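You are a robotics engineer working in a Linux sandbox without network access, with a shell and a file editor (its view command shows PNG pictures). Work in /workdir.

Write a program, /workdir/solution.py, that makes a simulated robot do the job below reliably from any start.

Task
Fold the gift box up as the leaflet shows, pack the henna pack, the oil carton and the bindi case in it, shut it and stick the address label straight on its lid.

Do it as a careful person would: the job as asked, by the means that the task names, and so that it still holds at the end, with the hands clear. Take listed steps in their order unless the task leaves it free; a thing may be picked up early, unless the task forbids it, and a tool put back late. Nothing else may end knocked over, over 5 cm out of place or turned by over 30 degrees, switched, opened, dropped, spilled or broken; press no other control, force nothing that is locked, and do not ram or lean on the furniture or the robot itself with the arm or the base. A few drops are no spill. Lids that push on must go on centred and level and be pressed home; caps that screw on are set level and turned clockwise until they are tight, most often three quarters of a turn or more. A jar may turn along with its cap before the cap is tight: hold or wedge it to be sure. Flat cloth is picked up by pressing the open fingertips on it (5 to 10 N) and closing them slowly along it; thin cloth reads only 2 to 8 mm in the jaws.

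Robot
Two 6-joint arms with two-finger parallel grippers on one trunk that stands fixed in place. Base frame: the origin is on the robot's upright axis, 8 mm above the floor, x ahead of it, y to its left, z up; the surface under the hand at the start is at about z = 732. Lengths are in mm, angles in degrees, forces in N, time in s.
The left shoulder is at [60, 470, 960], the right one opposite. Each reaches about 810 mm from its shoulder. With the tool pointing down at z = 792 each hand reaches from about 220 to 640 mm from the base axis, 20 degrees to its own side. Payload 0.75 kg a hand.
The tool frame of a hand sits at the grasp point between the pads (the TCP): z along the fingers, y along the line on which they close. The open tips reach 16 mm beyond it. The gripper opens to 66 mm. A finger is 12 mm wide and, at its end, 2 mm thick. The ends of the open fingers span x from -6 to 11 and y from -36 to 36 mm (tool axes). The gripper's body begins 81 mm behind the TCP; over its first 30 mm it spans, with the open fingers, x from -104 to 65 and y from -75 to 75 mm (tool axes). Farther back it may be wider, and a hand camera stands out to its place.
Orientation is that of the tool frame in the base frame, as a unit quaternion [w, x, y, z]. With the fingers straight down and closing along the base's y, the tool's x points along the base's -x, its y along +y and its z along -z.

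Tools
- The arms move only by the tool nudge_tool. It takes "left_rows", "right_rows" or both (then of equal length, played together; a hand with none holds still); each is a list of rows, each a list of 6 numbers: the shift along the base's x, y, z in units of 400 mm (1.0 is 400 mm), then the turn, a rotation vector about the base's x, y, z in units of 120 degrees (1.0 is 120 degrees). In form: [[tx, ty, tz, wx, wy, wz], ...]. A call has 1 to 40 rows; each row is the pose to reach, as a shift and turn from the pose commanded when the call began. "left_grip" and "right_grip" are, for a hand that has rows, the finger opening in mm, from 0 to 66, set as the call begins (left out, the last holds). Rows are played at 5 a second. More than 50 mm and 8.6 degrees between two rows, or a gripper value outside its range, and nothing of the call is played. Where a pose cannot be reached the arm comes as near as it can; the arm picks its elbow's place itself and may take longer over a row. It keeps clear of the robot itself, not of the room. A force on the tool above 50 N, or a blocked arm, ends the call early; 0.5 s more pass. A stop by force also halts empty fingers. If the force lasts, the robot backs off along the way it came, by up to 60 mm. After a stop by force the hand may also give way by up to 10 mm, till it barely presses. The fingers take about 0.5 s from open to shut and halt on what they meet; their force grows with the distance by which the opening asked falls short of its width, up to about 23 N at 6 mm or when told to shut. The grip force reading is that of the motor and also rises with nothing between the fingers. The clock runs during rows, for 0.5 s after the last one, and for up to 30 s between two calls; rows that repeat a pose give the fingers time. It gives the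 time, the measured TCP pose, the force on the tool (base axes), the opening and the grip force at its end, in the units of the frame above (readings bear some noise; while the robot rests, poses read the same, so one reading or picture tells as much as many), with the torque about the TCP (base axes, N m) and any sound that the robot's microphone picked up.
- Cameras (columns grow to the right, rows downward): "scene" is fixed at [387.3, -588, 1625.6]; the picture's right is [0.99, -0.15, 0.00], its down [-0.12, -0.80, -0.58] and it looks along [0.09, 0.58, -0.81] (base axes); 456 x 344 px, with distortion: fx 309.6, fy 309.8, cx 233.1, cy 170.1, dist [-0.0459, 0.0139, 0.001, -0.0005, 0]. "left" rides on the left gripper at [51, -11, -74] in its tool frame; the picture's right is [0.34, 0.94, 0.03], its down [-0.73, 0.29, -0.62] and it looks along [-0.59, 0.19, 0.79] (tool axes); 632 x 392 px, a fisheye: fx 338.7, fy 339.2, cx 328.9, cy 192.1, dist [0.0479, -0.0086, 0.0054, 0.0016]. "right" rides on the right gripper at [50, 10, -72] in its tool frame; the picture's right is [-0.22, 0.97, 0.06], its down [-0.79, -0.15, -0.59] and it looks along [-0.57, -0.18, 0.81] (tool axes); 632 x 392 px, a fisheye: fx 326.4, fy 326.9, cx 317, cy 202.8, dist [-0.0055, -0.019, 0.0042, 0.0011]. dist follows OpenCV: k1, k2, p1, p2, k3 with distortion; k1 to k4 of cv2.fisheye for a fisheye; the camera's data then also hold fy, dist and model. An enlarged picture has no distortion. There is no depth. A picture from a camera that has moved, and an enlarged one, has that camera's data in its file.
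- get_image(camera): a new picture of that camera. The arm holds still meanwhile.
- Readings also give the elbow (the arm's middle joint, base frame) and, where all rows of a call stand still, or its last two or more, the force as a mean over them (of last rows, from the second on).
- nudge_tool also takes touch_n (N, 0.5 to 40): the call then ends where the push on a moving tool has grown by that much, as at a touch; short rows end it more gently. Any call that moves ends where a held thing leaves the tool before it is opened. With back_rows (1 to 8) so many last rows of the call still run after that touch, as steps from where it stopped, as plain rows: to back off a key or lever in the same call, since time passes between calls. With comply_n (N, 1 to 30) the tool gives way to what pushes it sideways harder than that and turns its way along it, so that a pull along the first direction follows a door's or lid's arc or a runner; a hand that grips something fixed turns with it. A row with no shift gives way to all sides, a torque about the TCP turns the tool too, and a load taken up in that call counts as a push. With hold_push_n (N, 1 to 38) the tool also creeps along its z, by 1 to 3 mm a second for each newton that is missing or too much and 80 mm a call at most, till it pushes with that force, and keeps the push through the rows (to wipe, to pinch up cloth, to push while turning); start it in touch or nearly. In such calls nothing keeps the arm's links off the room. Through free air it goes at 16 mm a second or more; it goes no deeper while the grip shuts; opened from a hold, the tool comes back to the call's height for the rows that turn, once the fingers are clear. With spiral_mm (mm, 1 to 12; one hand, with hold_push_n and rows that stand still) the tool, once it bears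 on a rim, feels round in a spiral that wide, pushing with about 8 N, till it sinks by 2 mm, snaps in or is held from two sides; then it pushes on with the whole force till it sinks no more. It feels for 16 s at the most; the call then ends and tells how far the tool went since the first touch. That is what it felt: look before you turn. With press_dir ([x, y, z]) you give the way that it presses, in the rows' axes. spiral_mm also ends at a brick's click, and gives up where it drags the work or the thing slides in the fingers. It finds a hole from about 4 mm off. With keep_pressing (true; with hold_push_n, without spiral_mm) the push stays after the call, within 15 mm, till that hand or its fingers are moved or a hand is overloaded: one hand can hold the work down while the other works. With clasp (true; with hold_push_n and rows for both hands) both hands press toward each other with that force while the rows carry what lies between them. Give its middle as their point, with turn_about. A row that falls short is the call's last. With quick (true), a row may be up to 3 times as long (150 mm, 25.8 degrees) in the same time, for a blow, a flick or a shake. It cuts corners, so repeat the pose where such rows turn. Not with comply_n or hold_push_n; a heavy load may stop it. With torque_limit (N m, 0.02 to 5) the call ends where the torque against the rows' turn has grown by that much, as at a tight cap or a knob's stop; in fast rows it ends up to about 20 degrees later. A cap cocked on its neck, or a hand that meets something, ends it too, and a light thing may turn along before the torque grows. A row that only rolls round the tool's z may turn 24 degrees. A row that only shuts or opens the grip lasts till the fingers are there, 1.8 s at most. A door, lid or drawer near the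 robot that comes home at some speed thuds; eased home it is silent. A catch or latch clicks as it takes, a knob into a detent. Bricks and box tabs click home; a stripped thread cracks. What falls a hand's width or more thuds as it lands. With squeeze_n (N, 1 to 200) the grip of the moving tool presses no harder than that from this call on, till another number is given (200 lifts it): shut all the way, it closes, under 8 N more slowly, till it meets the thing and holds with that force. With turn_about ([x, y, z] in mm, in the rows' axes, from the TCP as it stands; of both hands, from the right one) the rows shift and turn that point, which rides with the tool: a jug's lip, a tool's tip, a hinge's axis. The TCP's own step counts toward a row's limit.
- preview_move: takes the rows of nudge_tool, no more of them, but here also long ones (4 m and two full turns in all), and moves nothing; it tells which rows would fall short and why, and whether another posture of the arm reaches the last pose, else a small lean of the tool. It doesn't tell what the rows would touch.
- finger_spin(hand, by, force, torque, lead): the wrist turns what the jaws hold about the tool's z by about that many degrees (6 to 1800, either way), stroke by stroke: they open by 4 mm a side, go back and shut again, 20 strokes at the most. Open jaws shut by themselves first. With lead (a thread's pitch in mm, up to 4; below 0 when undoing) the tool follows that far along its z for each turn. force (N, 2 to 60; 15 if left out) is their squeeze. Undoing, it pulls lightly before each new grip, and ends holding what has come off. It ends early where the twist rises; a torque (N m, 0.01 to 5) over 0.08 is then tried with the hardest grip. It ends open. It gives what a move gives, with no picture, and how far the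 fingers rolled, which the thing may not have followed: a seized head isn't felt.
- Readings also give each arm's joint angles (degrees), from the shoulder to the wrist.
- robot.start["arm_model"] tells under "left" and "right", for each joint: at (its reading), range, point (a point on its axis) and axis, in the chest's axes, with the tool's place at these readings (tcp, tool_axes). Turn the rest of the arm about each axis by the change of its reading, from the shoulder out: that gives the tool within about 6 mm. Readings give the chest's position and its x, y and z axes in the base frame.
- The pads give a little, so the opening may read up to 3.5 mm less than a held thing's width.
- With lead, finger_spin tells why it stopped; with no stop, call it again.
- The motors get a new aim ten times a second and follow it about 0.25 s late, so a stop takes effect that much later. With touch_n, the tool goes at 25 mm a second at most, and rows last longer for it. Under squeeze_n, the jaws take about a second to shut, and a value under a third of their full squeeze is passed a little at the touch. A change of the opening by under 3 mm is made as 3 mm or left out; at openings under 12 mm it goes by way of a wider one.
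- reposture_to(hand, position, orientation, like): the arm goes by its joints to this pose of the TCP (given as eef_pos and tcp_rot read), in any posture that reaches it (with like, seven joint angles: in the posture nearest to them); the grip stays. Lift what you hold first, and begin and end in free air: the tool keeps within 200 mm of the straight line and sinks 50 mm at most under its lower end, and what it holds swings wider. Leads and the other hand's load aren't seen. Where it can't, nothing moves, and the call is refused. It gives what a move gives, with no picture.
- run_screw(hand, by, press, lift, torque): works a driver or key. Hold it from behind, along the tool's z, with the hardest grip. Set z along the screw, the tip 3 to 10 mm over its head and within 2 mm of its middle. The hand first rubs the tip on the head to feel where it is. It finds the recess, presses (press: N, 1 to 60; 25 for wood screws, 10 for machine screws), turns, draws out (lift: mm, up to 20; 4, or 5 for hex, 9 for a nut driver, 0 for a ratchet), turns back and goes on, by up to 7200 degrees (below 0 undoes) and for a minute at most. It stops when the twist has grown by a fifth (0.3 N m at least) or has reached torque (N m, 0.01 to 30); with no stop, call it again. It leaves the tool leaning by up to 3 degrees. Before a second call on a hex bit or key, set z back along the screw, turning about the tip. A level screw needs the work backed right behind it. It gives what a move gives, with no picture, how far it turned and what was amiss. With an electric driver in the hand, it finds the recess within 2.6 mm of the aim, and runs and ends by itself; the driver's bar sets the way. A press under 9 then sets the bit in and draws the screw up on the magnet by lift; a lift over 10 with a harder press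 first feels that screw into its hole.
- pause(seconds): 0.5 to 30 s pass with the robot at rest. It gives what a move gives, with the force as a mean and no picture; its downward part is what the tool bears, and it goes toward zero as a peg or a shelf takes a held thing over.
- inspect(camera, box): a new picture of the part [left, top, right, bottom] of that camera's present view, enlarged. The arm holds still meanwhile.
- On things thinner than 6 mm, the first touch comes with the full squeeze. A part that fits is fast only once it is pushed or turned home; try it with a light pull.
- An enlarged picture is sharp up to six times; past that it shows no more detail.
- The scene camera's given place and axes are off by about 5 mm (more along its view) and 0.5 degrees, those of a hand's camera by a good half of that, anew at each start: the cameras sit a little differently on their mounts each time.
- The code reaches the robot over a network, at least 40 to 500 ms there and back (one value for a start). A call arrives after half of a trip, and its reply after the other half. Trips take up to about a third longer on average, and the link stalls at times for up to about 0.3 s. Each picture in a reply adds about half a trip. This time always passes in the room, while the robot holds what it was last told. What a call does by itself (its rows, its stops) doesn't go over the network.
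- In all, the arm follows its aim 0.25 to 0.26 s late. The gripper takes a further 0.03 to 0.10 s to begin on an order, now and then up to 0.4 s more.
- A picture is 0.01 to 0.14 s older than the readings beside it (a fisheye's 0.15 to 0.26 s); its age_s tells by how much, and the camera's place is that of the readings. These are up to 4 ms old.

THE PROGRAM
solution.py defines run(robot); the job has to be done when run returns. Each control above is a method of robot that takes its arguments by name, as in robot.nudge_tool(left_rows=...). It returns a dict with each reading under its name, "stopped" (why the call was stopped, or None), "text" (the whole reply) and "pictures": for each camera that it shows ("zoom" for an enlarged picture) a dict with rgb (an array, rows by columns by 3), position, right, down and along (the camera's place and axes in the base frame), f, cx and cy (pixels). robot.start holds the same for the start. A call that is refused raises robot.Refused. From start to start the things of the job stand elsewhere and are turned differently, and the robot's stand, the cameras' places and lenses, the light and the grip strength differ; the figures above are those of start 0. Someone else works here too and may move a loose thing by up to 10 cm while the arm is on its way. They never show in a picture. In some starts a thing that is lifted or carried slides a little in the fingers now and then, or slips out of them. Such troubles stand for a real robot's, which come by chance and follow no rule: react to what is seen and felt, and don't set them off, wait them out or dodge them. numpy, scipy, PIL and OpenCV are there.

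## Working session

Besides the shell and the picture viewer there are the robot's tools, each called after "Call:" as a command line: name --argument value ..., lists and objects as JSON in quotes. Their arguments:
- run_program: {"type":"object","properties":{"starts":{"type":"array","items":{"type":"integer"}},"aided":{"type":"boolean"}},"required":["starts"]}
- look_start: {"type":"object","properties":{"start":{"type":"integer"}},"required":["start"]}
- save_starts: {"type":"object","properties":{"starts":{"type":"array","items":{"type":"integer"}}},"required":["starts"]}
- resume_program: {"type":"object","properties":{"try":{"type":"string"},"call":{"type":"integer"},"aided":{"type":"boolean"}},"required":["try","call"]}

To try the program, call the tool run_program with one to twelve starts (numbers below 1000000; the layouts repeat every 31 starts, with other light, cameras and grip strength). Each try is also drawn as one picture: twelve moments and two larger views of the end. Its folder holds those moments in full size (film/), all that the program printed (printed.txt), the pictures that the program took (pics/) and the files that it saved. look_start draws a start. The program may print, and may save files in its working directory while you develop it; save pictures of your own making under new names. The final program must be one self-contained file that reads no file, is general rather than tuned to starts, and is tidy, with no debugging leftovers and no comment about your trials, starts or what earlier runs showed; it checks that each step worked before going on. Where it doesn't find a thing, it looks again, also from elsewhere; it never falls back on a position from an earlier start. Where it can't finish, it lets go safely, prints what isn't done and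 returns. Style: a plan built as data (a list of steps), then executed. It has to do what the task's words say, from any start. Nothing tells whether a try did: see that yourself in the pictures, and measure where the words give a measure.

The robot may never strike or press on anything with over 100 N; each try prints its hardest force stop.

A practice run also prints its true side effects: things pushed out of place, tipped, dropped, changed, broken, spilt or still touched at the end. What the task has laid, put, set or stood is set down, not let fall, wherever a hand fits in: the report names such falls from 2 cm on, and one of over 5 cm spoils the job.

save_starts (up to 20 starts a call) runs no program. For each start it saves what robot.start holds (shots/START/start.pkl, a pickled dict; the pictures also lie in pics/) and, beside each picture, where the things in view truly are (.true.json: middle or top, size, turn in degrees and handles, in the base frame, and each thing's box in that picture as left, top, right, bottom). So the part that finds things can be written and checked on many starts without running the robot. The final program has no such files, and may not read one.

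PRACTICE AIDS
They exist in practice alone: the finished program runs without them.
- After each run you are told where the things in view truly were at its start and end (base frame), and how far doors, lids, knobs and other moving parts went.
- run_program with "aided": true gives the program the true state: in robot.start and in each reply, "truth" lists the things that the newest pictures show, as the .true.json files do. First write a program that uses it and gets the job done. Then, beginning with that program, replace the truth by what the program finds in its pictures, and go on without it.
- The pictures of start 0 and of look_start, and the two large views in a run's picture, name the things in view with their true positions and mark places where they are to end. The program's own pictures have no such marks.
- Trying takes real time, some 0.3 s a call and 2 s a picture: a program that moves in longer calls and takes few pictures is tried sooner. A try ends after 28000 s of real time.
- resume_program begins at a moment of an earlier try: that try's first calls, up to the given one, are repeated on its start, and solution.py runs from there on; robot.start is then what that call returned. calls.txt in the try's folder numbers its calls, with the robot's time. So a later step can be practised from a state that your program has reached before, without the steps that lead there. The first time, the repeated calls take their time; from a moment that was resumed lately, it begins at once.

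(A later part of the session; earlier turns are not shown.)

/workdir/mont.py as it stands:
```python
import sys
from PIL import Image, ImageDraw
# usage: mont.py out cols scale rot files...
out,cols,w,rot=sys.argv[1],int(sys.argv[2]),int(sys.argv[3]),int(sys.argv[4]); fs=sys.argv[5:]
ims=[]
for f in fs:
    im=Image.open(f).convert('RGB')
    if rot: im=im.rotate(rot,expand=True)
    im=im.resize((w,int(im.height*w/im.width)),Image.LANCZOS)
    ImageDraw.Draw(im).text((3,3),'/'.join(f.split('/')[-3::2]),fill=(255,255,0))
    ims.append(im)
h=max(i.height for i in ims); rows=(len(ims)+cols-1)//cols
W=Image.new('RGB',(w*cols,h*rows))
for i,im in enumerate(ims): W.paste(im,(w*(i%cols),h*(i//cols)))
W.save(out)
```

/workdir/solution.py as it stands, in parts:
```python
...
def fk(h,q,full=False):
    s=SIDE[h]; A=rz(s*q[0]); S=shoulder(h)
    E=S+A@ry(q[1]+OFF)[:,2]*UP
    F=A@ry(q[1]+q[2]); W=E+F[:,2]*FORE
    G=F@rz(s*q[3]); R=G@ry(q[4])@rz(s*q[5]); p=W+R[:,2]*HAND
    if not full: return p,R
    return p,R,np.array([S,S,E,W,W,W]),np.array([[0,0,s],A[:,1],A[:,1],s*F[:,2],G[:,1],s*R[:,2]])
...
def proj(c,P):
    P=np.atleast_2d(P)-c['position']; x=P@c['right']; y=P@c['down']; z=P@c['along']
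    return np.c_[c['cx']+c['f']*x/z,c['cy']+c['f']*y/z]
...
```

```bash
mkdir -p /workdir/src; cd /workdir
cat > src/10_geometry.py <<'E'
"""Fold a roll-end gift box, pack three gifts in it, shut it and label its lid.

Lengths are in mm and angles in degrees. A pose is a pair (position, rotation matrix).
The box frame has its origin on the table under the middle of the box's floor,
x from the front wall to the back wall, y to the left and z up.
"""
import cv2
import numpy as np
from scipy import ndimage as ndi
from scipy.optimize import least_squares
from scipy.spatial.transform import Rotation

HANDS = ("left", "right")
SIDE = {"left": 1.0, "right": -1.0}
OTHER = {"left": "right", "right": "left"}


class Failed(Exception):
    """A step did not work and cannot be mended."""


# ---------------------------------------------------------------- geometry

def vec(*values):
    return np.array(values, float)


def unit(v):
    return v / np.linalg.norm(v, axis=-1, keepdims=True)


def cos(angle):
    return np.cos(np.radians(angle))


def sin(angle):
    return np.sin(np.radians(angle))


def atan2(y, x):
    return np.degrees(np.arctan2(y, x))


def acos(c):
    return np.degrees(np.arccos(np.clip(c, -1, 1)))


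def wrap(angle, period=360.0):
    return (angle + period / 2) % period - period / 2


def rx(a):
    return np.array([[1, 0, 0], [0, cos(a), -sin(a)], [0, sin(a), cos(a)]])


def ry(a):
    return np.array([[cos(a), 0, sin(a)], [0, 1, 0], [-sin(a), 0, cos(a)]])


def rz(a):
    return np.array([[cos(a), -sin(a), 0], [sin(a), cos(a), 0], [0, 0, 1]])


def turn_of(matrix):
    return Rotation.from_matrix(matrix).as_rotvec(degrees=True)


def matrix_of(turn):
    return Rotation.from_rotvec(turn, degrees=True).as_matrix()


def compose(a, b):
    return a[0] + a[1] @ b[0], a[1] @ b[1]


def invert(a):
    return -a[1].T @ a[0], a[1].T


def apply(pose, points):
    return np.asarray(points, float) @ pose[1].T + pose[0]


def blend(a, b, share):
    return a[0] + share * (b[0] - a[0]), matrix_of(share * turn_of(b[1] @ a[1].T)) @ a[1]


def yaw_of(pose):
    return atan2(pose[1][1, 0], pose[1][0, 0])


UP = vec(0, 0, 1)
DOWN = ry(180)

# ---------------------------------------------------------------- arm kinematics

UPPER_ARM, FOREARM, WRIST_TO_TCP, ELBOW_CRANK = 305.94, 300.0, 199.8, 11.31
TCP_TO_TIP = 16.0
JOINT_LOW = vec(-170, -100, 22, -170, 8, -170)
JOINT_HIGH = vec(170, 68, 174, 170, 123, 170)


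def shoulder(hand):
    return vec(60, 470 * SIDE[hand], 960)


def chain(hand, q):
    """The TCP pose, and a point on each joint's axis and that axis."""
    s = -SIDE[hand]
    waist = rz(s * q[0])
    fore = waist @ ry(q[1] + q[2])
    rolled = fore @ rz(s * q[3])
    tool = rolled @ ry(q[4]) @ rz(s * q[5])
    root = shoulder(hand)
    elbow = root + waist @ ry(q[1] + ELBOW_CRANK)[:, 2] * UPPER_ARM
    wrist = elbow + fore[:, 2] * FOREARM
    points = np.array([root, root, elbow, wrist, wrist, wrist])
    axes = np.array([s * UP, waist[:, 1], waist[:, 1], s * fore[:, 2], rolled[:, 1], s * tool[:, 2]])
    return (wrist + tool[:, 2] * WRIST_TO_TCP, tool), points, axes


def forward(hand, q):
    return chain(hand, q)[0]


def inverse(hand, pose):
    """Joint angles, elbow up, for a TCP pose."""
    s = -SIDE[hand]
    w = pose[0] - pose[1][:, 2] * WRIST_TO_TCP - shoulder(hand)
    bearing, reach = atan2(w[1], w[0]), np.linalg.norm(w)
    lift = acos((UPPER_ARM ** 2 + reach ** 2 - FOREARM ** 2) / (2 * UPPER_ARM * reach))
    bend = acos((reach ** 2 - UPPER_ARM ** 2 - FOREARM ** 2) / (2 * UPPER_ARM * FOREARM))
    upper = atan2(np.hypot(w[0], w[1]), w[2]) - lift - ELBOW_CRANK
    elbow = bend + ELBOW_CRANK
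    m = (rz(bearing) @ ry(upper + elbow)).T @ pose[1]
    return vec(s * bearing, upper, elbow, s * atan2(m[1, 2], m[0, 2]), acos(m[2, 2]), s * atan2(m[2, 1], -m[2, 0]))


def gravity_load(hand, q):
    """Rough torque of the arm's own weight on each joint, in N m."""
    (_, tool), points, axes = chain(hand, q)
    root, elbow, wrist = points[0], points[2], points[3]
    links = ((0.8, root + 0.7 * (elbow - root), 2), (0.75, elbow + 0.6 * (wrist - elbow), 3),
             (0.9, wrist + tool @ vec(-12, 0, 90), 6))
    load = np.zeros(6)
    for mass, centre, n in links:
        lever = centre - points[:n]
        load[:n] += 0.00981 * mass * (lever[:, 0] * axes[:n, 1] - lever[:, 1] * axes[:n, 0])
    return load


def read_pose(reply, hand):
    w, x, y, z = reply[hand + "_tcp_rot"]
    return vec(*reply[hand + "_eef_pos"]), Rotation.from_quat([x, y, z, w]).as_matrix()

E
cat > src/20_motion.py <<'E'

# ---------------------------------------------------------------- motion

class Arm:
    """One arm: where its fingertips truly are, and what to command to get them somewhere."""

    SAG = vec(0, -0.15, -0.13, -0.55, -0.4, 0)
    FRICTION = vec(0.28, 0.7, 0.38, 0.1, 0.1, 0.3)

    def __init__(self, hand, reply):
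        self.hand = hand
        self.offset, self.flex, self.shift = np.zeros(6), np.zeros(6), np.zeros(3)
        self.sag, self.friction = self.SAG.copy(), self.FRICTION.copy()
        self.heading = np.zeros(6)
        self.history = []
        self.read(reply)
        self.aim = self.q.copy()
        self.command = forward(hand, self.motor_angles(self.q, self.heading))[0], DOWN

    def read(self, reply):
        self.q = inverse(self.hand, read_pose(reply, self.hand))
        self.width = reply[self.hand + "_width"]

    def tip_at(self, q):
        p, r = forward(self.hand, q + self.offset + self.flex * gravity_load(self.hand, q))
        return p + self.shift + TCP_TO_TIP * r[:, 2], r

    @property
    def tip(self):
        return self.tip_at(self.q)

    @property
    def goal(self):
        return self.tip_at(self.aim)

    def joints_for(self, tip):
        q = inverse(self.hand, (tip[0] - self.shift - TCP_TO_TIP * tip[1][:, 2], tip[1])) - self.offset
        return q - self.flex * gravity_load(self.hand, q - self.flex * gravity_load(self.hand, q))

    def reaches(self, tip):
        q = self.joints_for(tip)
        return bool(np.all(q > JOINT_LOW) and np.all(q < JOINT_HIGH))

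    def motor_angles(self, q, heading):
        return q + self.sag * gravity_load(self.hand, q) + self.friction * heading

    def rows_for(self, tips):
        """Rows that lead the joints by their sag and friction, so that the tips follow the poses."""
        origin, rows = self.command, []
        for tip in tips:
            q = self.joints_for(tip)
            self.heading = np.clip(self.heading + (q - self.aim) / 0.1, -1, 1)
            self.aim = q
            self.command = forward(self.hand, self.motor_angles(q, self.heading))
            rows.append(np.r_[(self.command[0] - origin[0]) / 400, turn_of(self.command[1] @ origin[1].T) / 120].tolist())
        return rows

    def remember(self):
        self.history.append((self.command, self.q, self.heading, gravity_load(self.hand, self.q)))

    def learn_servo(self):
        """Fit sag, friction and the command's zero to the moves remembered in free air."""
        spread = np.r_[[6.0] * 3, [0.3] * 3, 0.001, 0.02, 0.02, 0.1, 0.1, 0.001, 0.3 * self.FRICTION]

        def misfit(x):
            errors = [inverse(self.hand, (p + x[:3], r @ matrix_of(x[3:6]))) - q
                      - (self.SAG + x[6:12]) * load - (self.FRICTION + x[12:]) * heading
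                      for (p, r), q, heading, load in self.history]
            return np.r_[(np.array(errors) / vec(0.08, 0.2, 0.2, 0.2, 0.2, 0.2)).ravel(), x / spread]

        x = least_squares(misfit, np.zeros(18), loss="soft_l1", max_nfev=8).x
        self.command = self.command[0] + x[:3], self.command[1] @ matrix_of(x[3:6])
        self.sag, self.friction = self.SAG + x[6:12], self.FRICTION + x[12:]
        self.history = []


class Rig:
    """Both arms and the cameras."""

    def __init__(self, robot):
        self.robot = robot
        self.reply = robot.start
        self.arms = {hand: Arm(hand, robot.start) for hand in HANDS}
        self.mounts = {hand: compose(invert(self.arms[hand].tip), camera_pose(robot.start["pictures"][hand]))
                       for hand in HANDS}

    def move(self, paths, speed=100.0, grips=None, dwell=0, **options):
        """Lead the fingertips through poses at `speed` mm/s; two paths of equal length go in step."""
        legs = max(len(path) for path in paths.values())
        tips = {hand: [self.arms[hand].goal] for hand in paths}
        for leg in range(legs):
            ends = {hand: (tips[hand][-1], path[min(leg, len(path) - 1)]) for hand, path in paths.items()}
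            count = max(max(np.linalg.norm(b[0] - a[0]) / min(speed / 5, 32),
                            np.linalg.norm(turn_of(b[1] @ a[1].T)) / min(speed / 12, 5.5)) for a, b in ends.values())
            count = max(1, int(np.ceil(count - 1e-3)))
            for hand, (a, b) in ends.items():
                tips[hand] += [blend(a, b, (i + 1) / count) for i in range(count)]
        tips = {hand: poses[1:] + poses[-1:] * dwell for hand, poses in tips.items()}
        for hand, poses in tips.items():
            if not all(self.arms[hand].reaches(pose) for pose in poses):
                raise Failed(f"the {hand} hand cannot reach along its path")
        heard = ""
        for first in range(0, len(next(iter(tips.values()))), 40):
            call = {hand + "_rows": self.arms[hand].rows_for(poses[first:first + 40]) for hand, poses in tips.items()}
            call.update({hand + "_grip": float(width) for hand, width in (grips or {}).items()})
            heard += self.play(dict(call, **options))
            grips = None
        return heard

    def play(self, call):
        self.reply = self.robot.nudge_tool(**call)
        for arm in self.arms.values():
            arm.read(self.reply)
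        if self.reply["stopped"] or "out of reach" in self.reply["text"]:
            raise Failed("a move ended early")
        return self.reply["text"]

    def grip(self, hand, width, **options):
        self.move({hand: [self.arms[hand].goal]}, grips={hand: width}, dwell=3, **options)
        return self.arms[hand].width

    def look(self, camera):
        picture = self.robot.get_image(camera=camera)["pictures"][camera]
        pose = compose(self.arms[camera].tip, self.mounts[camera]) if camera in HANDS else camera_pose(picture)
        return View(picture, pose)

E
cat > src/30_vision.py <<'E'

# ---------------------------------------------------------------- pictures

def camera_pose(picture):
    axes = np.array([picture["right"], picture["down"], picture["along"]], float).T
    return vec(*picture["position"]), Rotation.from_matrix(axes).as_matrix()


def sample(image, pixels):
    """Image values at pixels; NaN outside the picture."""
    grid = pixels.astype(np.float32).reshape(len(pixels), -1, 2)
    values = cv2.remap(image, grid[..., 0], grid[..., 1], cv2.INTER_LINEAR,
                       borderMode=cv2.BORDER_CONSTANT, borderValue=(np.nan,) * 4)
    return values.reshape(pixels.shape[:-1] + image.shape[2:])


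class View:
    """A picture with its lens and the camera's pose."""

    def __init__(self, picture, pose):
        self.lens = {key: value for key, value in picture.items() if key != "rgb"}
        self.rgb = np.asarray(picture["rgb"], np.uint8)
        self.pose = pose

    def pixels(self, points):
        """Pixels of points given in the camera's frame."""
        lens = self.lens
        x, y, z = np.moveaxis(points, -1, 0)
        if lens.get("model") == "fisheye":
            radius = np.hypot(x, y) + 1e-9
            angle = np.arctan2(radius, z)
            gain = angle * np.polyval([*lens["dist"][::-1], 1], angle ** 2) / radius
            x, y = x * gain, y * gain
        else:
            x, y = x / np.maximum(z, 1e-3), y / np.maximum(z, 1e-3)
            if "dist" in lens:
                k1, k2, p1, p2, k3 = lens["dist"]
                r2 = x * x + y * y
                gain = np.polyval([k3, k2, k1, 1], r2)
                x, y = (x * gain + 2 * p1 * x * y + p2 * (r2 + 2 * x * x),
                        y * gain + p1 * (r2 + 2 * y * y) + 2 * p2 * x * y)
        return np.stack([lens["cx"] + lens["f"] * x, lens["cy"] + lens.get("fy", lens["f"]) * y], -1)

    def project(self, points):
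        return self.pixels(apply(invert(self.pose), points))

    def smooth(self):
        return cv2.GaussianBlur(self.rgb.astype(np.float32), (0, 0), 0.7)

    def dark(self):
        """Where the robot's own black parts fill the picture."""
        value = self.smooth().max(-1)
        dark = value < 0.42 * np.percentile(value, 75)
        return ndi.binary_dilation(ndi.binary_opening(dark, iterations=2), iterations=3)

    def pinkness(self):
        """High on the card, lower on the table, NaN on the robot."""
        pink = np.log(self.smooth() + 12) @ np.float32([0.3, -1, 0.7])
        pink[self.dark()] = np.nan
        return pink


def edge_points(polygon, step=4.0, shortest=5.0, trim=1.5):
    """Points along a flat polygon's sides, and the outward normals there."""
    polygon = np.asarray(polygon, float)
    following = np.roll(polygon, -1, 0)
    winding = np.sign(np.sum(polygon[:, 0] * following[:, 1] - polygon[:, 1] * following[:, 0]))
    points, normals = [], []
    for a, b in zip(polygon, following):
        length = np.linalg.norm(b - a)
        if length >= shortest:
            along, count = (b - a) / length, max(1, int((length - 2 * trim) / step))
            for s in trim + (np.arange(count) + 0.5) / count * (length - 2 * trim):
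                points.append([*(a + along * s), 0])
                normals.append([winding * along[1], -winding * along[0], 0])
    return np.array(points), np.array(normals)


def strongest(response, offsets, reach):
    """For each row, the offset of the highest response, nearer ones preferred, and its height."""
    best = np.clip((response * np.exp(-0.5 * (offsets / reach) ** 2)).argmax(1), 1, len(offsets) - 2)
    before, peak, after = (response[np.arange(len(best)), best + d] for d in (-1, 0, 1))
    fine = np.clip(0.5 * (before - after) / (before - 2 * peak + after - 1e-9), -1, 1)
    return offsets[best] + fine * (offsets[1] - offsets[0]), peak


# ---------------------------------------------------------------- the flat blank

CARD = 3.0
HALF_OUTLINE = [
    (-93.8, 0), (-94.6, 3.8), (-96.7, 7.1), (-100, 9.2), (-103.7, 10), (-103.7, 85), (-101.6, 85), (-100, 106.7),
    (-85.9, 131.4), (-58.3, 131.4), (-54.3, 127.4), (-52.3, 127.4), (-52.3, 141.4), (-48.4, 141.4), (-45.4, 197.5),
    (-8, 197.5), (-7, 200.2), (7, 200.2), (8, 197.5), (45.4, 197.5), (48.4, 141.4), (52.3, 141.4), (52.3, 127.4),
    (54.3, 127.4), (58.3, 131.4), (85.9, 131.4), (100, 106.7), (101.6, 85), (103.5, 85), (103.5, 77), (105.8, 77),
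    (108.8, 88.5), (118, 100), (133, 111.8), (148.5, 120), (181.5, 120), (196.1, 77), (203, 77), (203, 72), (229, 72),
    (236.5, 70), (242.8, 65.3), (247.2, 59), (249.2, 51.7), (249.2, 0)]
OUTLINE = np.array(HALF_OUTLINE + [(x, -y) for x, y in HALF_OUTLINE[-2:0:-1]])


def search_blank(view, height):
    """Rough pose of the flat blank anywhere on the table."""
    cell, half = 4.0, 75
    xs, ys = np.arange(-150, 950, cell), np.arange(-650, 650, cell)
    ground = np.stack([*np.meshgrid(xs, ys, indexing="ij"), np.full((len(xs), len(ys)), height)], -1)
    pink = sample(view.pinkness(), view.project(ground))
    slopes = np.nan_to_num(np.stack([ndi.gaussian_filter(pink, 0.7, order=o, truncate=2) for o in ((1, 0), (0, 1))], -1))
    slopes /= np.linalg.norm(slopes, axis=-1, keepdims=True) + 0.02
    slopes = cv2.GaussianBlur(slopes.astype(np.float32), (0, 0), 2.0)
    points, normals = edge_points(OUTLINE)
    found = []
    for yaw in range(-60, 61, 3):
        template = np.zeros((2 * half + 1, 2 * half + 1, 2), np.float32)
        cells = np.round((points @ rz(yaw).T)[:, :2] / cell).astype(int) + half
        np.add.at(template, tuple(cells.T), -(normals @ rz(yaw).T)[:, :2])
        _, score, _, (j, i) = cv2.minMaxLoc(cv2.matchTemplate(slopes, template, cv2.TM_CCORR))
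        found.append((score, xs[i + half], ys[j + half], yaw))
    _, x, y, yaw = max(found)
    return vec(x, y, height), rz(yaw)


def fit_blank(view, guess, reaches=(30, 20, 12, 7, 4, 3)):
    """The flat blank's pose in the camera's frame, and how many outline points agree with it."""
    pink = view.pinkness()
    points, normals = edge_points(OUTLINE)
    points[:, 2] = CARD
    pose = compose(invert(view.pose), guess)
    for reach in reaches:
        seen = apply(pose, points)
        pixels = view.pixels(seen)
        along = unit(view.pixels(apply(pose, points + 0.5 * np.cross(UP, normals))) - pixels)
        out = np.c_[-along[:, 1], along[:, 0]]
        offsets = np.arange(-reach - 3, reach + 3.01, 0.5)
        profiles = sample(pink, pixels[:, None] + out[:, None] * offsets[:, None])
        drop = -ndi.gaussian_filter1d(profiles, 1.6 if reach < 10 else 3, axis=1, order=1, truncate=2.5)
        shift, strength = strongest(np.nan_to_num(drop)[:, 5:-5], offsets[5:-5], reach)
        if np.sum(strength > 0) < 30:
            return pose, 0
        use = strength > 0.4 * np.percentile(strength[strength > 0], 70)
        target, out, seen = (pixels + out * shift[:, None])[use], out[use], seen[use]
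        centre = seen.mean(0)

        def nudge(x):
            return centre + x[3:] - matrix_of(x[:3]) @ centre, matrix_of(x[:3])

        fit = least_squares(lambda x: np.sum((view.pixels(apply(nudge(x), seen)) - target) * out, 1),
                            np.zeros(6), loss="cauchy", f_scale=max(0.4, reach / 8), max_nfev=20)
        pose = compose(nudge(fit.x), pose)
    return pose, int(np.sum(np.abs(fit.fun) < 0.8))

E
cat > src/40_calibrate.py <<'E'

# ---------------------------------------------------------------- calibration

NOMINAL_TABLE = 740.0
# Bearing from the shoulder, lean along it, lean across it, roll, and the camera's distance from the blank.
CALIBRATION_VIEWS = [(0, 0, 0, -50, 300), (0, -30, 0, -70, 230), (0, -35, -25, -30, 210), (0, 5, -20, -20, 230),
                     (0, 10, 0, 15, 200), (0, -30, 0, 0, 200), (0, -25, 25, 35, 230), (0, -5, 25, -20, 200),
                     (0, -20, 15, -95, 220), (0, -15, -15, -120, 240)]


def viewpoint(rig, hand, target, rotation, distance):
    """The fingertip pose from which the hand's camera sees a point, clear of the fingers."""
    position, axes = rig.mounts[hand]
    ray = unit(axes @ vec(0, -0.2, 1))
    return target - rotation @ (position + distance * ray), rotation


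def find_blank(rig):
    """Look for the flat blank from above, with either hand and from several places."""
    for hand, x, y in (("right", 310, -80), ("left", 310, 120), ("right", 360, -200), ("left", 380, 60)):
        rig.move({hand: [(vec(x, y, 1020), ry(10) @ DOWN)], OTHER[hand]: [rest_pose(OTHER[hand])]}, 160)
        view = rig.look(hand)
        seen, agreeing = fit_blank(view, search_blank(view, NOMINAL_TABLE))
        if agreeing > 110:
            position = compose(view.pose, seen)
            return position[0], rz(yaw_of(position))
    raise Failed("the flat box is nowhere to be seen")


def rest_pose(hand):
    return vec(330, 380 * SIDE[hand], 1000), rz(-20 * SIDE[hand]) @ DOWN


def survey_blank(rig, hand, blank):
    """See the blank from many postures: a list of (joint angles, the blank's pose in the camera)."""
    arm, s, shots = rig.arms[hand], -SIDE[hand], []
    target = apply(blank, vec(55, 0, 0))
    bearing = atan2(*(target - shoulder(hand))[1::-1])
    for swing, lean, tilt, roll, distance in CALIBRATION_VIEWS:
        for extra in range(0, 40, 5):
            rotation = rz(bearing + s * swing) @ ry(lean - extra) @ rx(s * tilt) @ rz(s * roll) @ DOWN
            position, _ = viewpoint(rig, hand, target, rotation, distance)
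            position[2] = max(position[2], blank[0][2] + 110)
            position[0] += max(0, 260 - (position - 215 * rotation[:, 2])[0], 260 - position[0])
            if arm.joints_for((position, rotation))[2] > 45:
                break
        rig.move({hand: [(position, rotation)]}, 150, dwell=1)
        arm.remember()
        view = rig.look(hand)
        seen, agreeing = fit_blank(view, blank)
        if agreeing < 100:
            seen, agreeing = fit_blank(view, search_blank(view, blank[0][2]))
        if agreeing >= 90:
            shots.append((arm.q, seen))
    rig.move({hand: [rest_pose(hand)]}, 160)
    arm.remember()
    return shots


def solve_calibration(rig, shots, blank):
    """Fit both arms' joint errors, their cameras' mounts and the blank's pose to the shots."""
    spread = np.r_[0.7, 0.7, 0.8, 1.5, 2.0, 2.5, 0.001, 0.05, 0.15, 0.3, 0.3, 0.001, [1.5] * 3, [3.0] * 3, [0.3] * 3]
    usual = np.zeros(21)
    usual[8] = 0.15
    mounts = dict(rig.mounts)
    marks = np.array([[-60, 110, 0], [-60, -110, 0], [180, 0, 0]], float)

    def adopt(x):
        for hand, own in zip(HANDS, x[4:].reshape(2, -1) * spread + usual):
            arm = rig.arms[hand]
            arm.offset, arm.flex, arm.shift = own[:6], own[6:12], own[12:15]
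            rig.mounts[hand] = mounts[hand][0] + own[15:18], matrix_of(own[18:]) @ mounts[hand][1]
        return blank[0] + x[:3], rz(x[3]) @ blank[1]

    def errors(x):
        pose, rows = adopt(x), []
        for hand in HANDS:
            for q, seen in shots[hand]:
                points = np.vstack([marks, invert(seen)[0] * 0.6])
                camera = compose(rig.arms[hand].tip_at(q), rig.mounts[hand])
                rows.append((apply(compose(camera, seen), points) - apply(pose, points)).ravel())
        return np.array(rows)

    x = np.zeros(46)
    for scale in (6.0, 1.5):
        x = least_squares(lambda x: np.r_[scale * np.arcsinh(errors(x).ravel() / 0.8 / scale), x[4:]], x, max_nfev=5).x
    misses = np.sqrt(np.mean(errors(x) ** 2, 1))
    return adopt(x), misses


def calibrate(rig):
    blank = find_blank(rig)
    rig.move({hand: [rest_pose(hand)] for hand in HANDS}, 160)
    shots = {hand: survey_blank(rig, hand, blank) for hand in HANDS}
    blank, misses = solve_calibration(rig, shots, blank)
    log("calibration", [len(s) for s in shots.values()], misses, blank[0], yaw_of(blank))  # DEV
    for arm in rig.arms.values():
        arm.learn_servo()
        log(arm.hand, arm.offset, arm.flex, arm.shift, rig.mounts[arm.hand][0], arm.sag, arm.friction)  # DEV
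    return blank

E
cat > dev/hooks.py <<'E'

# ======== DEV HOOKS
import pickle, base64, zlib, traceback, time
np.set_printoptions(suppress=True, precision=2, linewidth=220)
class Dev:
    calls=0; truth={}; views=[]; rig=None; job=None; npic=0; t0=time.process_time(); quiet=False; fresh=set()
def log(*a):
    with open('log.txt','a') as f: print(*a,file=f)
class Spy:
    def __init__(s,robot): s.r=robot; s.start=robot.start; s.Refused=robot.Refused; s.note(robot.start)
    def note(s,o):
        Dev.fresh={t['name'] for t in o.get('truth') or []}
        for t in o.get('truth') or []: Dev.truth[t['name']]=t
    def __getattr__(s,n):
        def f(**kw):
            o=getattr(s.r,n)(**kw); Dev.calls+=1; s.note(o)
            return o
        return f
SHORT={'front wall':'F','back wall':'B','lid':'lid','tuck flap':'flap'}
for _h in HANDS:
    for _k,_v in {'front ear':'fe','back ear':'be','outer wall':'o','wall top':'t','inner wall':'i','lid wing':'w'}.items(): SHORT[_h+' '+_k]=_h[0].upper()+_v
def tstate():
    T=Dev.truth
    if 'gift box' not in T: return ''
    b=T['gift box']
    return 'box%s y%.0f t%s '%([int(v) for v in b['centre']],b['yaw']+90,b.get('tilt'))+' '.join('%s=%.0f%s'%(v,T['gift box '+k]['now'],'' if 'gift box '+k in Dev.fresh else '?') for k,v in SHORT.items() if 'gift box '+k in T and abs(T['gift box '+k]['now'])>=1)
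_play=Rig.play
def play(self,call):
    try: return _play(self,call)
    finally:
        o=self.reply; s='#%d'%Dev.calls
        box=getattr(Dev.job,'box',None)
        for h in HANDS:
            if h+'_rows' in call:
                a=self.arms[h]; fr=invert(box) if box is not None else (np.zeros(3),np.eye(3))
                g=apply(fr,a.goal[0]); s+=' %s %s e%s F%s w%.0f'%(h[0].upper(),g.round(0),(apply(fr,a.tip[0])-g).round(1),(fr[1]@o[h+'_contact_force']).round(0),a.width)
        notes=[l for l in o['text'].split('\n') if not l.startswith(('clock','left_','right_','chest','left joints','right joints'))]
        import re
        if not Dev.quiet or notes: log(re.sub(r' +',' ',s).replace('. ',' ').replace('.]',']').replace('[ ','['),'|',tstate(),o['stopped'] or '',notes or '')
Rig.play=play
_look=Rig.look
def look(self,c,*a,**k):
    v=_look(self,c,*a,**k)
    Dev.views.append(dict(cam=c,call=Dev.calls,lens=v.lens,png=cv2.imencode('.png',v.rgb)[1],pose=v.pose,truth=dict(Dev.truth),tips={h:self.arms[h].tip for h in HANDS},widths={h:self.arms[h].width for h in HANDS},box=getattr(Dev.job,'box',None),angles=dict(getattr(Dev.job,'angles',{}))))
    return v
Rig.look=look
def snap(name,centre=(40,0,30),w=170,cams=('scene',)):
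    rig=Dev.rig
    for cam in cams:
        if cam=='scene':
            v=View(Dev.scene,camera_pose(Dev.scene)); c=apply(Dev.job.box,centre); u=v.project(c); r=w*v.lens['f']/np.linalg.norm(c-v.pose[0])
            bx=np.clip(np.r_[u-[r,.75*r],u+[r,.75*r]],0,[455,343,455,343])
            rgb=rig.robot.inspect(camera='scene',box=[int(x) for x in bx])['pictures']['zoom']['rgb']
        else: rgb=rig.look(cam).rgb[::-1,::-1]
        Dev.npic+=1; cv2.imwrite('s%02d_%s_%s.png'%(Dev.npic,name,cam[0]),np.asarray(rgb,np.uint8)[...,::-1])
    log('  snap',Dev.npic,name,tstate())
def checkpoint(name):
    rig=Dev.rig; r=rig.robot; rig.robot=None; rep=rig.reply; rig.reply={k:v for k,v in rep.items() if k!='pictures'}
    st=dict(rig={k:v for k,v in rig.__dict__.items() if k!='arms'},arms={h:a.__dict__ for h,a in rig.arms.items()},job={k:v for k,v in Dev.job.__dict__.items() if k not in('rig','arms')},calls=Dev.calls,truth=Dev.truth,scene=Dev.scene)
    pickle.dump(st,open('cp_%s.pkl'%name,'wb')); rig.robot=r; rig.reply=rep
    log('== checkpoint',name,'call',Dev.calls,'cpu %.0f'%(time.process_time()-Dev.t0),tstate())
def run(robot):
    spy=Spy(robot)
    if STATE:
        st=pickle.loads(zlib.decompress(base64.b64decode(STATE)))
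        rig=Rig.__new__(Rig); rig.__dict__.update(st['rig']); rig.robot=spy; rig.arms={}
        for h in HANDS: rig.arms[h]=Arm.__new__(Arm); rig.arms[h].__dict__.update(st['arms'][h])
        job=Job(rig); job.__dict__.update(st['job']); Dev.calls=st['calls']; Dev.truth=dict(st['truth'],**Dev.truth); Dev.scene=st['scene']
    else:
        rig=Rig(spy); job=Job(rig); Dev.scene=dict(robot.start['pictures']['scene'],rgb=np.zeros((1,1,3)))
    Dev.rig,Dev.job=rig,job
    try: experiment(job)
    except Exception: log(traceback.format_exc()); print(traceback.format_exc()[-400:])
    pickle.dump(Dev.views,open('views.pkl','wb'))
    print('END',tstate())
E
cat > build.py <<'E'
import sys,glob,base64,zlib,re
src=''.join(open(f).read() for f in sorted(glob.glob('/workdir/src/*.py')))
if sys.argv[1]=='final':
    out='\n'.join(l for l in src.split('\n') if not l.endswith('# DEV'))
else:
    st=''
    if len(sys.argv)>2:
        d=glob.glob('/workdir/runs/'+sys.argv[2]+'*')[0]; raw=open(f'{d}/cp_{sys.argv[3]}.pkl','rb').read()
        st=base64.b64encode(zlib.compress(raw)).decode()
        import pickle; print('resume',d,'call',pickle.loads(raw)['calls'])
    out=src+open('/workdir/dev/hooks.py').read()+'\nSTATE=%r\n'%st+open('/workdir/dev/'+sys.argv[1]+'.py').read()
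compile(out,'solution.py','exec'); open('/workdir/solution.py','w').write(out)
E
cat > src/50_job.py <<'E'

class Job:
    def __init__(self, rig):
        self.rig, self.arms = rig, rig.arms
        self.box = None

    def move(self, speed=100.0, grips=None, dwell=0, **paths):
        """Move through poses given in the box's frame."""
        return self.rig.move({hand: [compose(self.box, (vec(*p), r)) for p, r in path] for hand, path in paths.items()},
                             speed, grips, dwell)
E
cat > dev/e1.py <<'E'
def experiment(job):
    rig=job.rig
    job.box=calibrate(rig); checkpoint('cal')
    # finger silhouettes
    RL=rz(-90)@ry(-45)@DOWN
    job.move(left=[((60,110,110),RL)],right=[((60,-70,80),rz(0)@DOWN)],grips={'right':0})
    snap('a',cams=['left'])
    job.move(right=[((60,-70,80),rz(90)@DOWN)]); snap('b',cams=['left'])
    rig.grip('right',66); snap('c',cams=['left']); rig.grip('right',0)
    job.move(right=[((60,-70,80),rz(45)@DOWN)]); snap('d',cams=['left'])
    job.move(right=[((60,-70,80),rz(135)@DOWN)]); snap('e',cams=['left'])
    rig.move({'left':[rest_pose('left')]})
    R=rz(90)@DOWN
    for y in (-40,-230):
        job.move(right=[((0,y,30),R)])
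        for z in (15,10,7,5,3,1,-1,-3,-6,-10,-15,0,10,30): job.move(30,right=[((0,y,z),R)])
E
python3 build.py e1
```

```text
(no output)
```

Call:
run_program --starts '[1]' --aided true

```text
start 1: the program ran to its end; ended at 146 s after 87 calls; force stops 0; side effects: none; picture: runs/006_start1/film.png
truly, at the start (base frame, mm): gift box middle [384.0, 35.0, 745.0], turned -93.0 degrees; henna pack middle [612.0, 349.0, 759.0], turned 135.0 degrees; gift box inside top [388.0, 34.0, 746.0], turned -93.0 degrees; oil carton middle [575.0, 295.0, 761.0], turned 101.0 degrees; bindi case middle [511.0, 272.0, 759.0], turned 57.0 degrees; address label middle [411.0, -401.0, 818.0], turned -70.0 degrees; gift box left inner wall middle [394.0, 208.0, 745.0], turned to -0.0 degrees (shut 90.0, open 0.0); gift box left wall top middle [392.0, 179.0, 745.0], turned to -0.0 degrees (shut 90.0, open 0.0); gift box left outer wall middle [390.0, 149.0, 745.0], turned to -0.0 degrees (shut 90.0, open 0.0); gift box left front ear middle [313.0, 146.0, 745.0], turned to -0.0 degrees (shut 90.0, open 0.0); gift box right front ear middle [301.0, -68.0, 745.0], turned to -0.0 degrees (shut 90.0, open 0.0); gift box left back ear middle [466.0, 137.0, 745.0], turned to 0.0 degrees (shut 90.0, open 0.0); gift box right outer wall middle [377.0, -80.0, 745.0], turned to -0.0 degrees (shut 90.0, open 0.0); gift box right wall top middle [376.0, -110.0, 745.0], turned to -0.0 degrees (shut 90.0, open 0.0); gift box front wall middle [306.0, 39.0, 745.0], turned to 0.0 degrees (shut 90.0, open 0.0); gift box right inner wall middle [374.0, -139.0, 745.0], turned to -0.0 degrees (shut 90.0, open 0.0)
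truly, at the end (base frame, mm): gift box middle [385.0, 36.0, 745.0], turned -93.0 degrees; henna pack middle [612.0, 349.0, 759.0], turned 135.0 degrees; gift box inside top [389.0, 35.0, 746.0], turned -93.0 degrees; oil carton middle [575.0, 295.0, 761.0], turned 101.0 degrees; bindi case middle [511.0, 272.0, 759.0], turned 57.0 degrees; address label middle [411.0, -401.0, 818.0], turned -70.0 degrees; gift box right inner wall middle [375.0, -138.0, 745.0], turned to -0.0 degrees (shut 90.0, open 0.0); gift box right wall top middle [376.0, -109.0, 745.0], turned to -0.0 degrees (shut 90.0, open 0.0); gift box right outer wall middle [378.0, -79.0, 745.0], turned to 0.1 degrees (shut 90.0, open 0.0); gift box right back ear middle [455.0, -76.0, 745.0], turned to 0.0 degrees (shut 90.0, open 0.0); gift box right front ear middle [302.0, -67.0, 745.0], turned to 0.0 degrees (shut 90.0, open 0.0); label feeder middle [452.0, -387.0, 781.0], turned -70.0 degrees; gift box right lid wing middle [534.0, -69.0, 745.0], turned to 0.0 degrees (shut 90.0, open 0.0); gift box back wall middle [463.0, 31.0, 745.0], turned to -0.0 degrees (shut 90.0, open 0.0); gift box front wall middle [307.0, 40.0, 745.0], turned to 0.0 degrees (shut 90.0, open 0.0); gift box lid middle [539.0, 27.0, 745.0], turned to 0.0 degrees (shut 90.0, open 0.0)
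truly, parts that move: gift box left inner wall turns from 90 (shut) to 0 (open) degrees: -0 at the start, -0 to -0 on the way, -0 at the end; gift box left wall top turns from 90 (shut) to 0 (open) degrees: -0 at the start, -0 to -0 on the way, -0 at the end; gift box left outer wall turns from 90 (shut) to 0 (open) degrees: -0 at the start, -0 to -0 on the way, 0 at the end; gift box left front ear turns from 90 (shut) to 0 (open) degrees: -0 at the start, -0 to -0 on the way, -0 at the end; gift box right front ear turns from 90 (shut) to 0 (open) degrees: -0 at the start, -0 to -0 on the way, 0 at the end; gift box left back ear turns from 90 (shut) to 0 (open) degrees: 0 at the start, 0 to 0 on the way, 0 at the end; gift box right outer wall turns from 90 (shut) to 0 (open) degrees: -0 at the start, -0 to 0.1 on the way, 0.1 at the end; gift box right wall top turns from 90 (shut) to 0 (open) degrees: -0 at the start, -0 to -0 on the way, -0 at the end
END box[385, 36, 745] y-3 t0
```

```bash
cd /workdir; sed -n '22,$p' runs/006_start1/log.txt | cut -c1-230; python3 mont.py pics/m.png 3 620 0 runs/006_start1/s0*.png
```

```text
#41 R [437 8 861] e[-0.3 0.4 -2.2] F[-2 -2 -1] w66 | box[384, 35, 745] y-3 t0   
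#43 R [409 57 867] e[-2.1 0.9 -0.4] F[-5 -10 -0] w66 | box[384, 35, 745] y-3 t0   
#45 R [330 -380 1000] e[0.9 0.5 -0.2] F[4 1 2] w66 | box[384, 35, 745] y-3 t0   
calibration [10, 10] [0.59 0.21 0.46 0.31 0.25 0.23 0.24 0.3  0.14 0.46 0.51 0.24 0.26 0.37 0.36 0.12 0.33 0.3  0.23 0.61] [387.1   35.52 744.69] -3.185101247030538
left [ 0.26 -0.13 -0.31 -0.77 -0.76  2.43] [-0.   -0.02  0.13  0.01 -0.14  0.  ] [-0.19  0.34  0.5 ] [ 51.07 -17.7  -89.39] [-0.   -0.14 -0.12 -0.57 -0.4  -0.  ] [0.28 0.75 0.48 0.1  0.11 0.34]
right [-0.43  0.13 -0.96  1.77 -0.35 -2.46] [-0.   -0.03  0.19  0.04  0.01 -0.  ] [ 0.19 -0.34 -0.5 ] [ 49.24   9.69 -86.93] [-0.   -0.15 -0.12 -0.54 -0.42 -0.  ] [0.22 0.76 0.47 0.1  0.12 0.32]
== checkpoint cal call 45 cpu 4 box[384, 35, 745] y-3 t0 
#46 L [60 110 110] e[-0.8 0.4 -0.6] F[-5 1 0] w66 R [60 -70 80] e[-0.3 -0.3 0.9] F[-6 -8 0] w0 | box[384, 35, 745] y-3 t0   
  snap 1 a box[384, 35, 745] y-3 t0 
#48 R [60 -70 80] e[2.2 1.5 1.4] F[-3 -4 1] w0 | box[384, 35, 745] y-3 t0   
  snap 2 b box[384, 35, 745] y-3 t0 
#50 R [60 -70 80] e[2.2 0.9 0.3] F[1 -0 0] w66 | box[384, 35, 745] y-3 t0   
  snap 3 c box[384, 35, 745] y-3 t0 
#52 R [60 -70 80] e[0.8 0.8 0.9] F[-2 -4 -0] w0 | box[384, 35, 745] y-3 t0   
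#53 R [60 -70 80] e[1.7 1 0.1] F[-2 -4 0] w0 | box[384, 35, 745] y-3 t0   
  snap 4 d box[384, 35, 745] y-3 t0 
#55 R [60 -70 80] e[1.2 1.2 0.2] F[-3 -4 -0] w0 | box[384, 35, 745] y-3 t0   
  snap 5 e box[384, 35, 745] y-3 t0 
#57 L [-76 341 255] e[0.3 -1.5 1 ] F[0 -0 -2] w66 | box[384, 35, 745] y-3 t0   
#58 R [-0 -40 30] e[1.4 0.2 0.3] F[-0 -1 2] w0 | box[384, 35, 745] y-3 t0   
#59 R [-0 -40 15] e[1.6 0.6 0.9] F[1 1 1] w0 | box[384, 35, 745] y-3 t0   
#60 R [-0 -40 10] e[1.4 0.2 0.8] F[1 1 2] w0 | box[384, 35, 745] y-3 t0   
#61 R [-0 -40 7] e[1.2 0.2 0.8] F[1 0 2] w0 | box[384, 35, 745] y-3 t0   
#62 R [-0 -40 5] e[1.1 -0.2 0.6] F[1 1 1] w0 | box[384, 35, 745] y-3 t0   
#63 R [-0 -40 3] e[0.8 -0.6 0.1] F[0 -1 8] w0 | box[384, 35, 745] y-3 t0   
#64 R [-0 -40 1] e[0.8 -0.6 2.1] F[1 -1 4] w0 | box[384, 35, 745] y-3 t0   
#65 R [-0 -40 -1] e[0.7 -0.5 4.1] F[-1 -3 6] w0 | box[384, 35, 745] y-3 t0   
#66 R [-0 -40 -3] e[0.8 -0.5 6.1] F[-2 -4 8] w0 | box[384, 35, 745] y-3 t0   
#67 R [-0 -40 -6] e[0.8 -0.5 9.1] F[-3 -5 12] w0 | box[384, 35, 745] y-3 t0   
#68 R [-0 -40 -10] e[1 -0.4 13 ] F[-8 -15 18] w0 | box[384, 35, 745] y-3 t0   
#69 R [-0 -40 -15] e[1.9 0.9 18 ] F[-10 -17 24] w0 | box[385, 36, 745] y-3 t0   
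#70 R [-0 -40 -0] e[1.9 1.1 3.1] F[5 9 -1] w0 | box[385, 36, 745] y-3 t0   
#71 R [-0 -40 10] e[0.2 -1.2 -2.4] F[5 7 -3] w0 | box[385, 36, 745] y-3 t0   
#72 R [-0 -40 30] e[0.7 0.2 -1.7] F[-0 -0 -4] w0 | box[385, 36, 745] y-3 t0   
#73 R [-0 -230 30] e[0.3 0.5 0.7] F[4 4 -2] w0 | box[385, 36, 745] y-3 t0   
#74 R [-0 -230 15] e[-0.6 -1.5 -1.4] F[-0 -1 1] w0 | box[385, 36, 745] y-3 t0   
#75 R [-0 -230 10] e[0 -1 -0.7] F[1 1 1] w0 | box[385, 36, 745] y-3 t0   
#76 R [-0 -230 7] e[-0 -1.1 -0.8] F[-0 1 1] w0 | box[385, 36, 745] y-3 t0   
#77 R [-0 -230 5] e[0 -0.9 -0.9] F[0 1 2] w0 | box[385, 36, 745] y-3 t0   
#78 R [-0 -230 3] e[-0 -1.1 -0.7] F[1 1 2] w0 | box[385, 36, 745] y-3 t0   
#79 R [-0 -230 1] e[0.4 -0.9 -0.5] F[1 1 2] w0 | box[385, 36, 745] y-3 t0   
#80 R [-0 -230 -1] e[0.5 -0.9 1.2] F[-2 -0 6] w0 | box[385, 36, 745] y-3 t0   
#81 R [-0 -230 -3] e[0.5 -0.9 3.2] F[-3 -3 10] w0 | box[385, 36, 745] y-3 t0   
#82 R [-0 -230 -6] e[0.6 -0.9 6.2] F[-4 -4 17] w0 | box[385, 36, 745] y-3 t0   
#83 R [-0 -230 -10] e[0.7 -0.9 10.1] F[-7 -7 24] w0 | box[385, 36, 745] y-3 t0   
#84 R [-0 -230 -15] e[0.9 -1 15.1] F[-10 -10 32] w0 | box[385, 36, 745] y-3 t0   
#85 R [-0 -230 -0] e[0 -1.4 0.1] F[2 1 -3] w0 | box[385, 36, 745] y-3 t0   
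#86 R [-0 -230 10] e[-0 -2 -0.1] F[1 2 -2] w0 | box[385, 36, 745] y-3 t0   
#87 R [-0 -230 30] e[1.1 0.6 0.7] F[-1 -1 -3] w0 | box[385, 36, 745] y-3 t0   
```

View /workdir/pics/m.png

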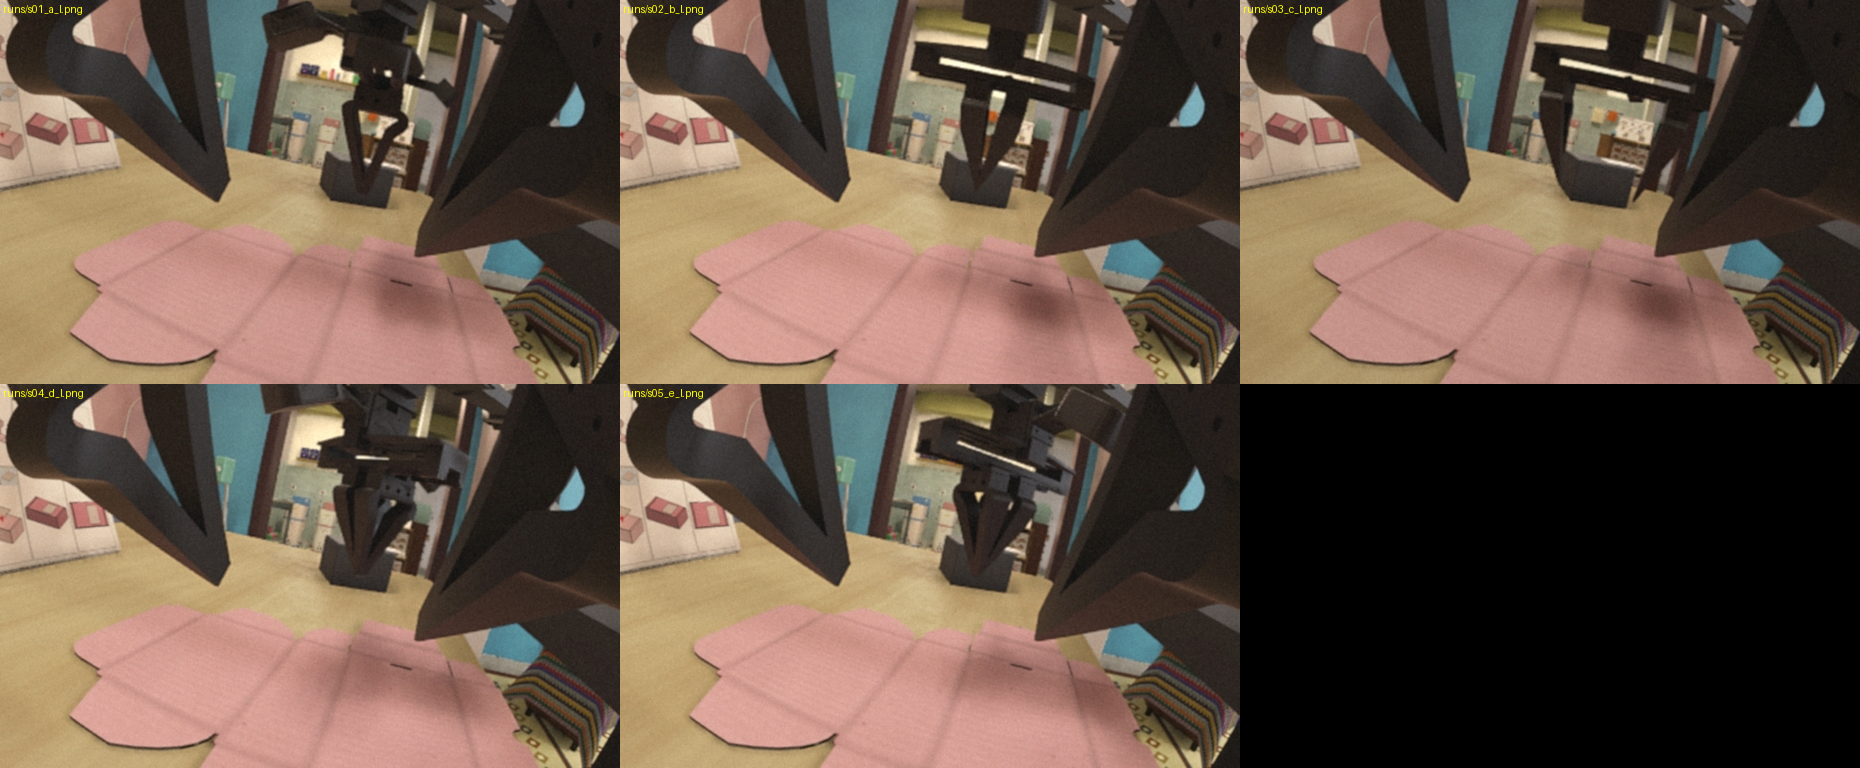

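```bash
cd /workdir; cat > dev/lib.py <<'E'
import glob,pickle,sys,json
for _f in sorted(glob.glob('/workdir/src/*.py')): exec(compile(open(_f).read(),_f,'exec'))
np.set_printoptions(suppress=True,precision=2,linewidth=220)
def log(*a): print(*a)
def views(run):
    out=[]
    for d in pickle.load(open(glob.glob('/workdir/runs/'+run+'*')[0]+'/views.pkl','rb')):
        v=View(dict(d['lens'],rgb=cv2.imdecode(d['png'],1)),d['pose']); v.d=d; out.append(v)
    return out
def save(name,im): cv2.imwrite('/workdir/pics/'+name+'.png',np.ascontiguousarray(im[...,::-1]) if im.ndim==3 else im)
E
cat > dev/t6.py <<'E'
exec(open('/workdir/dev/lib.py').read())
V=views('006')[-5:]
ims=[]
for v,ax in zip(V[:3],(0,1,1)):
    a,z=np.meshgrid(np.arange(-110,90,1/3),np.arange(-200,10,1/3)); P=np.zeros(a.shape+(3,)); P[...,ax]=a; P[...,2]=z
    im=np.nan_to_num(sample(v.rgb.astype(np.float32),v.project(apply(v.d['tips']['right'],P)))); im=(255*(im/255)**.55).astype(np.uint8)
    for k in range(-100,90,20): cv2.line(im,((k+110)*3,0),((k+110)*3,630),(0,255,0) if k else (255,0,0)); cv2.putText(im,str(k),((k+110)*3,625),0,.4,(255,255,0))
    for k in range(-200,10,20): cv2.line(im,(0,(k+200)*3),(600,(k+200)*3),(0,255,0)); cv2.putText(im,str(k),(0,(k+200)*3),0,.4,(255,255,0))
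    ims.append(im)
save('m',np.hstack(ims))
E
python3 dev/t6.py; cat > dev/e2.py <<'E'
def experiment(job):
    rig=job.rig
    RL=rz(-70)@ry(-35)@DOWN
    RR=rx(35)@DOWN
    job.move(left=[((0,50,60),RL)],right=[((25,-215,40),RR)],grips={'right':0,'left':0})
    job.move(30,left=[((0,50,-3),RL)],right=[((25,-215,-1),RR)])
    snap('a',(0,-120,20))
    for y in (-205,-200,-197,-194,-191): job.move(15,right=[((25,y,-1),RR)])
    snap('b',(0,-120,20),cams=['scene','right'])
    for z in (2,5,8,12,16,20): job.move(15,right=[((25,-191,z),RR)])
    snap('c',(0,-120,20),cams=['scene','right'])
    for y,z in ((-180,20),(-170,20),(-150,20),(-130,25),(-115,30),(-100,35),(-115,35),(-130,35),(-150,25),(-220,20)):
        job.move(30,right=[((25,y,z),RR)])
    snap('d',(0,-120,20),cams=['scene','right'])
E
python3 build.py e2 006 cal
```

```text
resume /workdir/runs/006_start1 call 45
```

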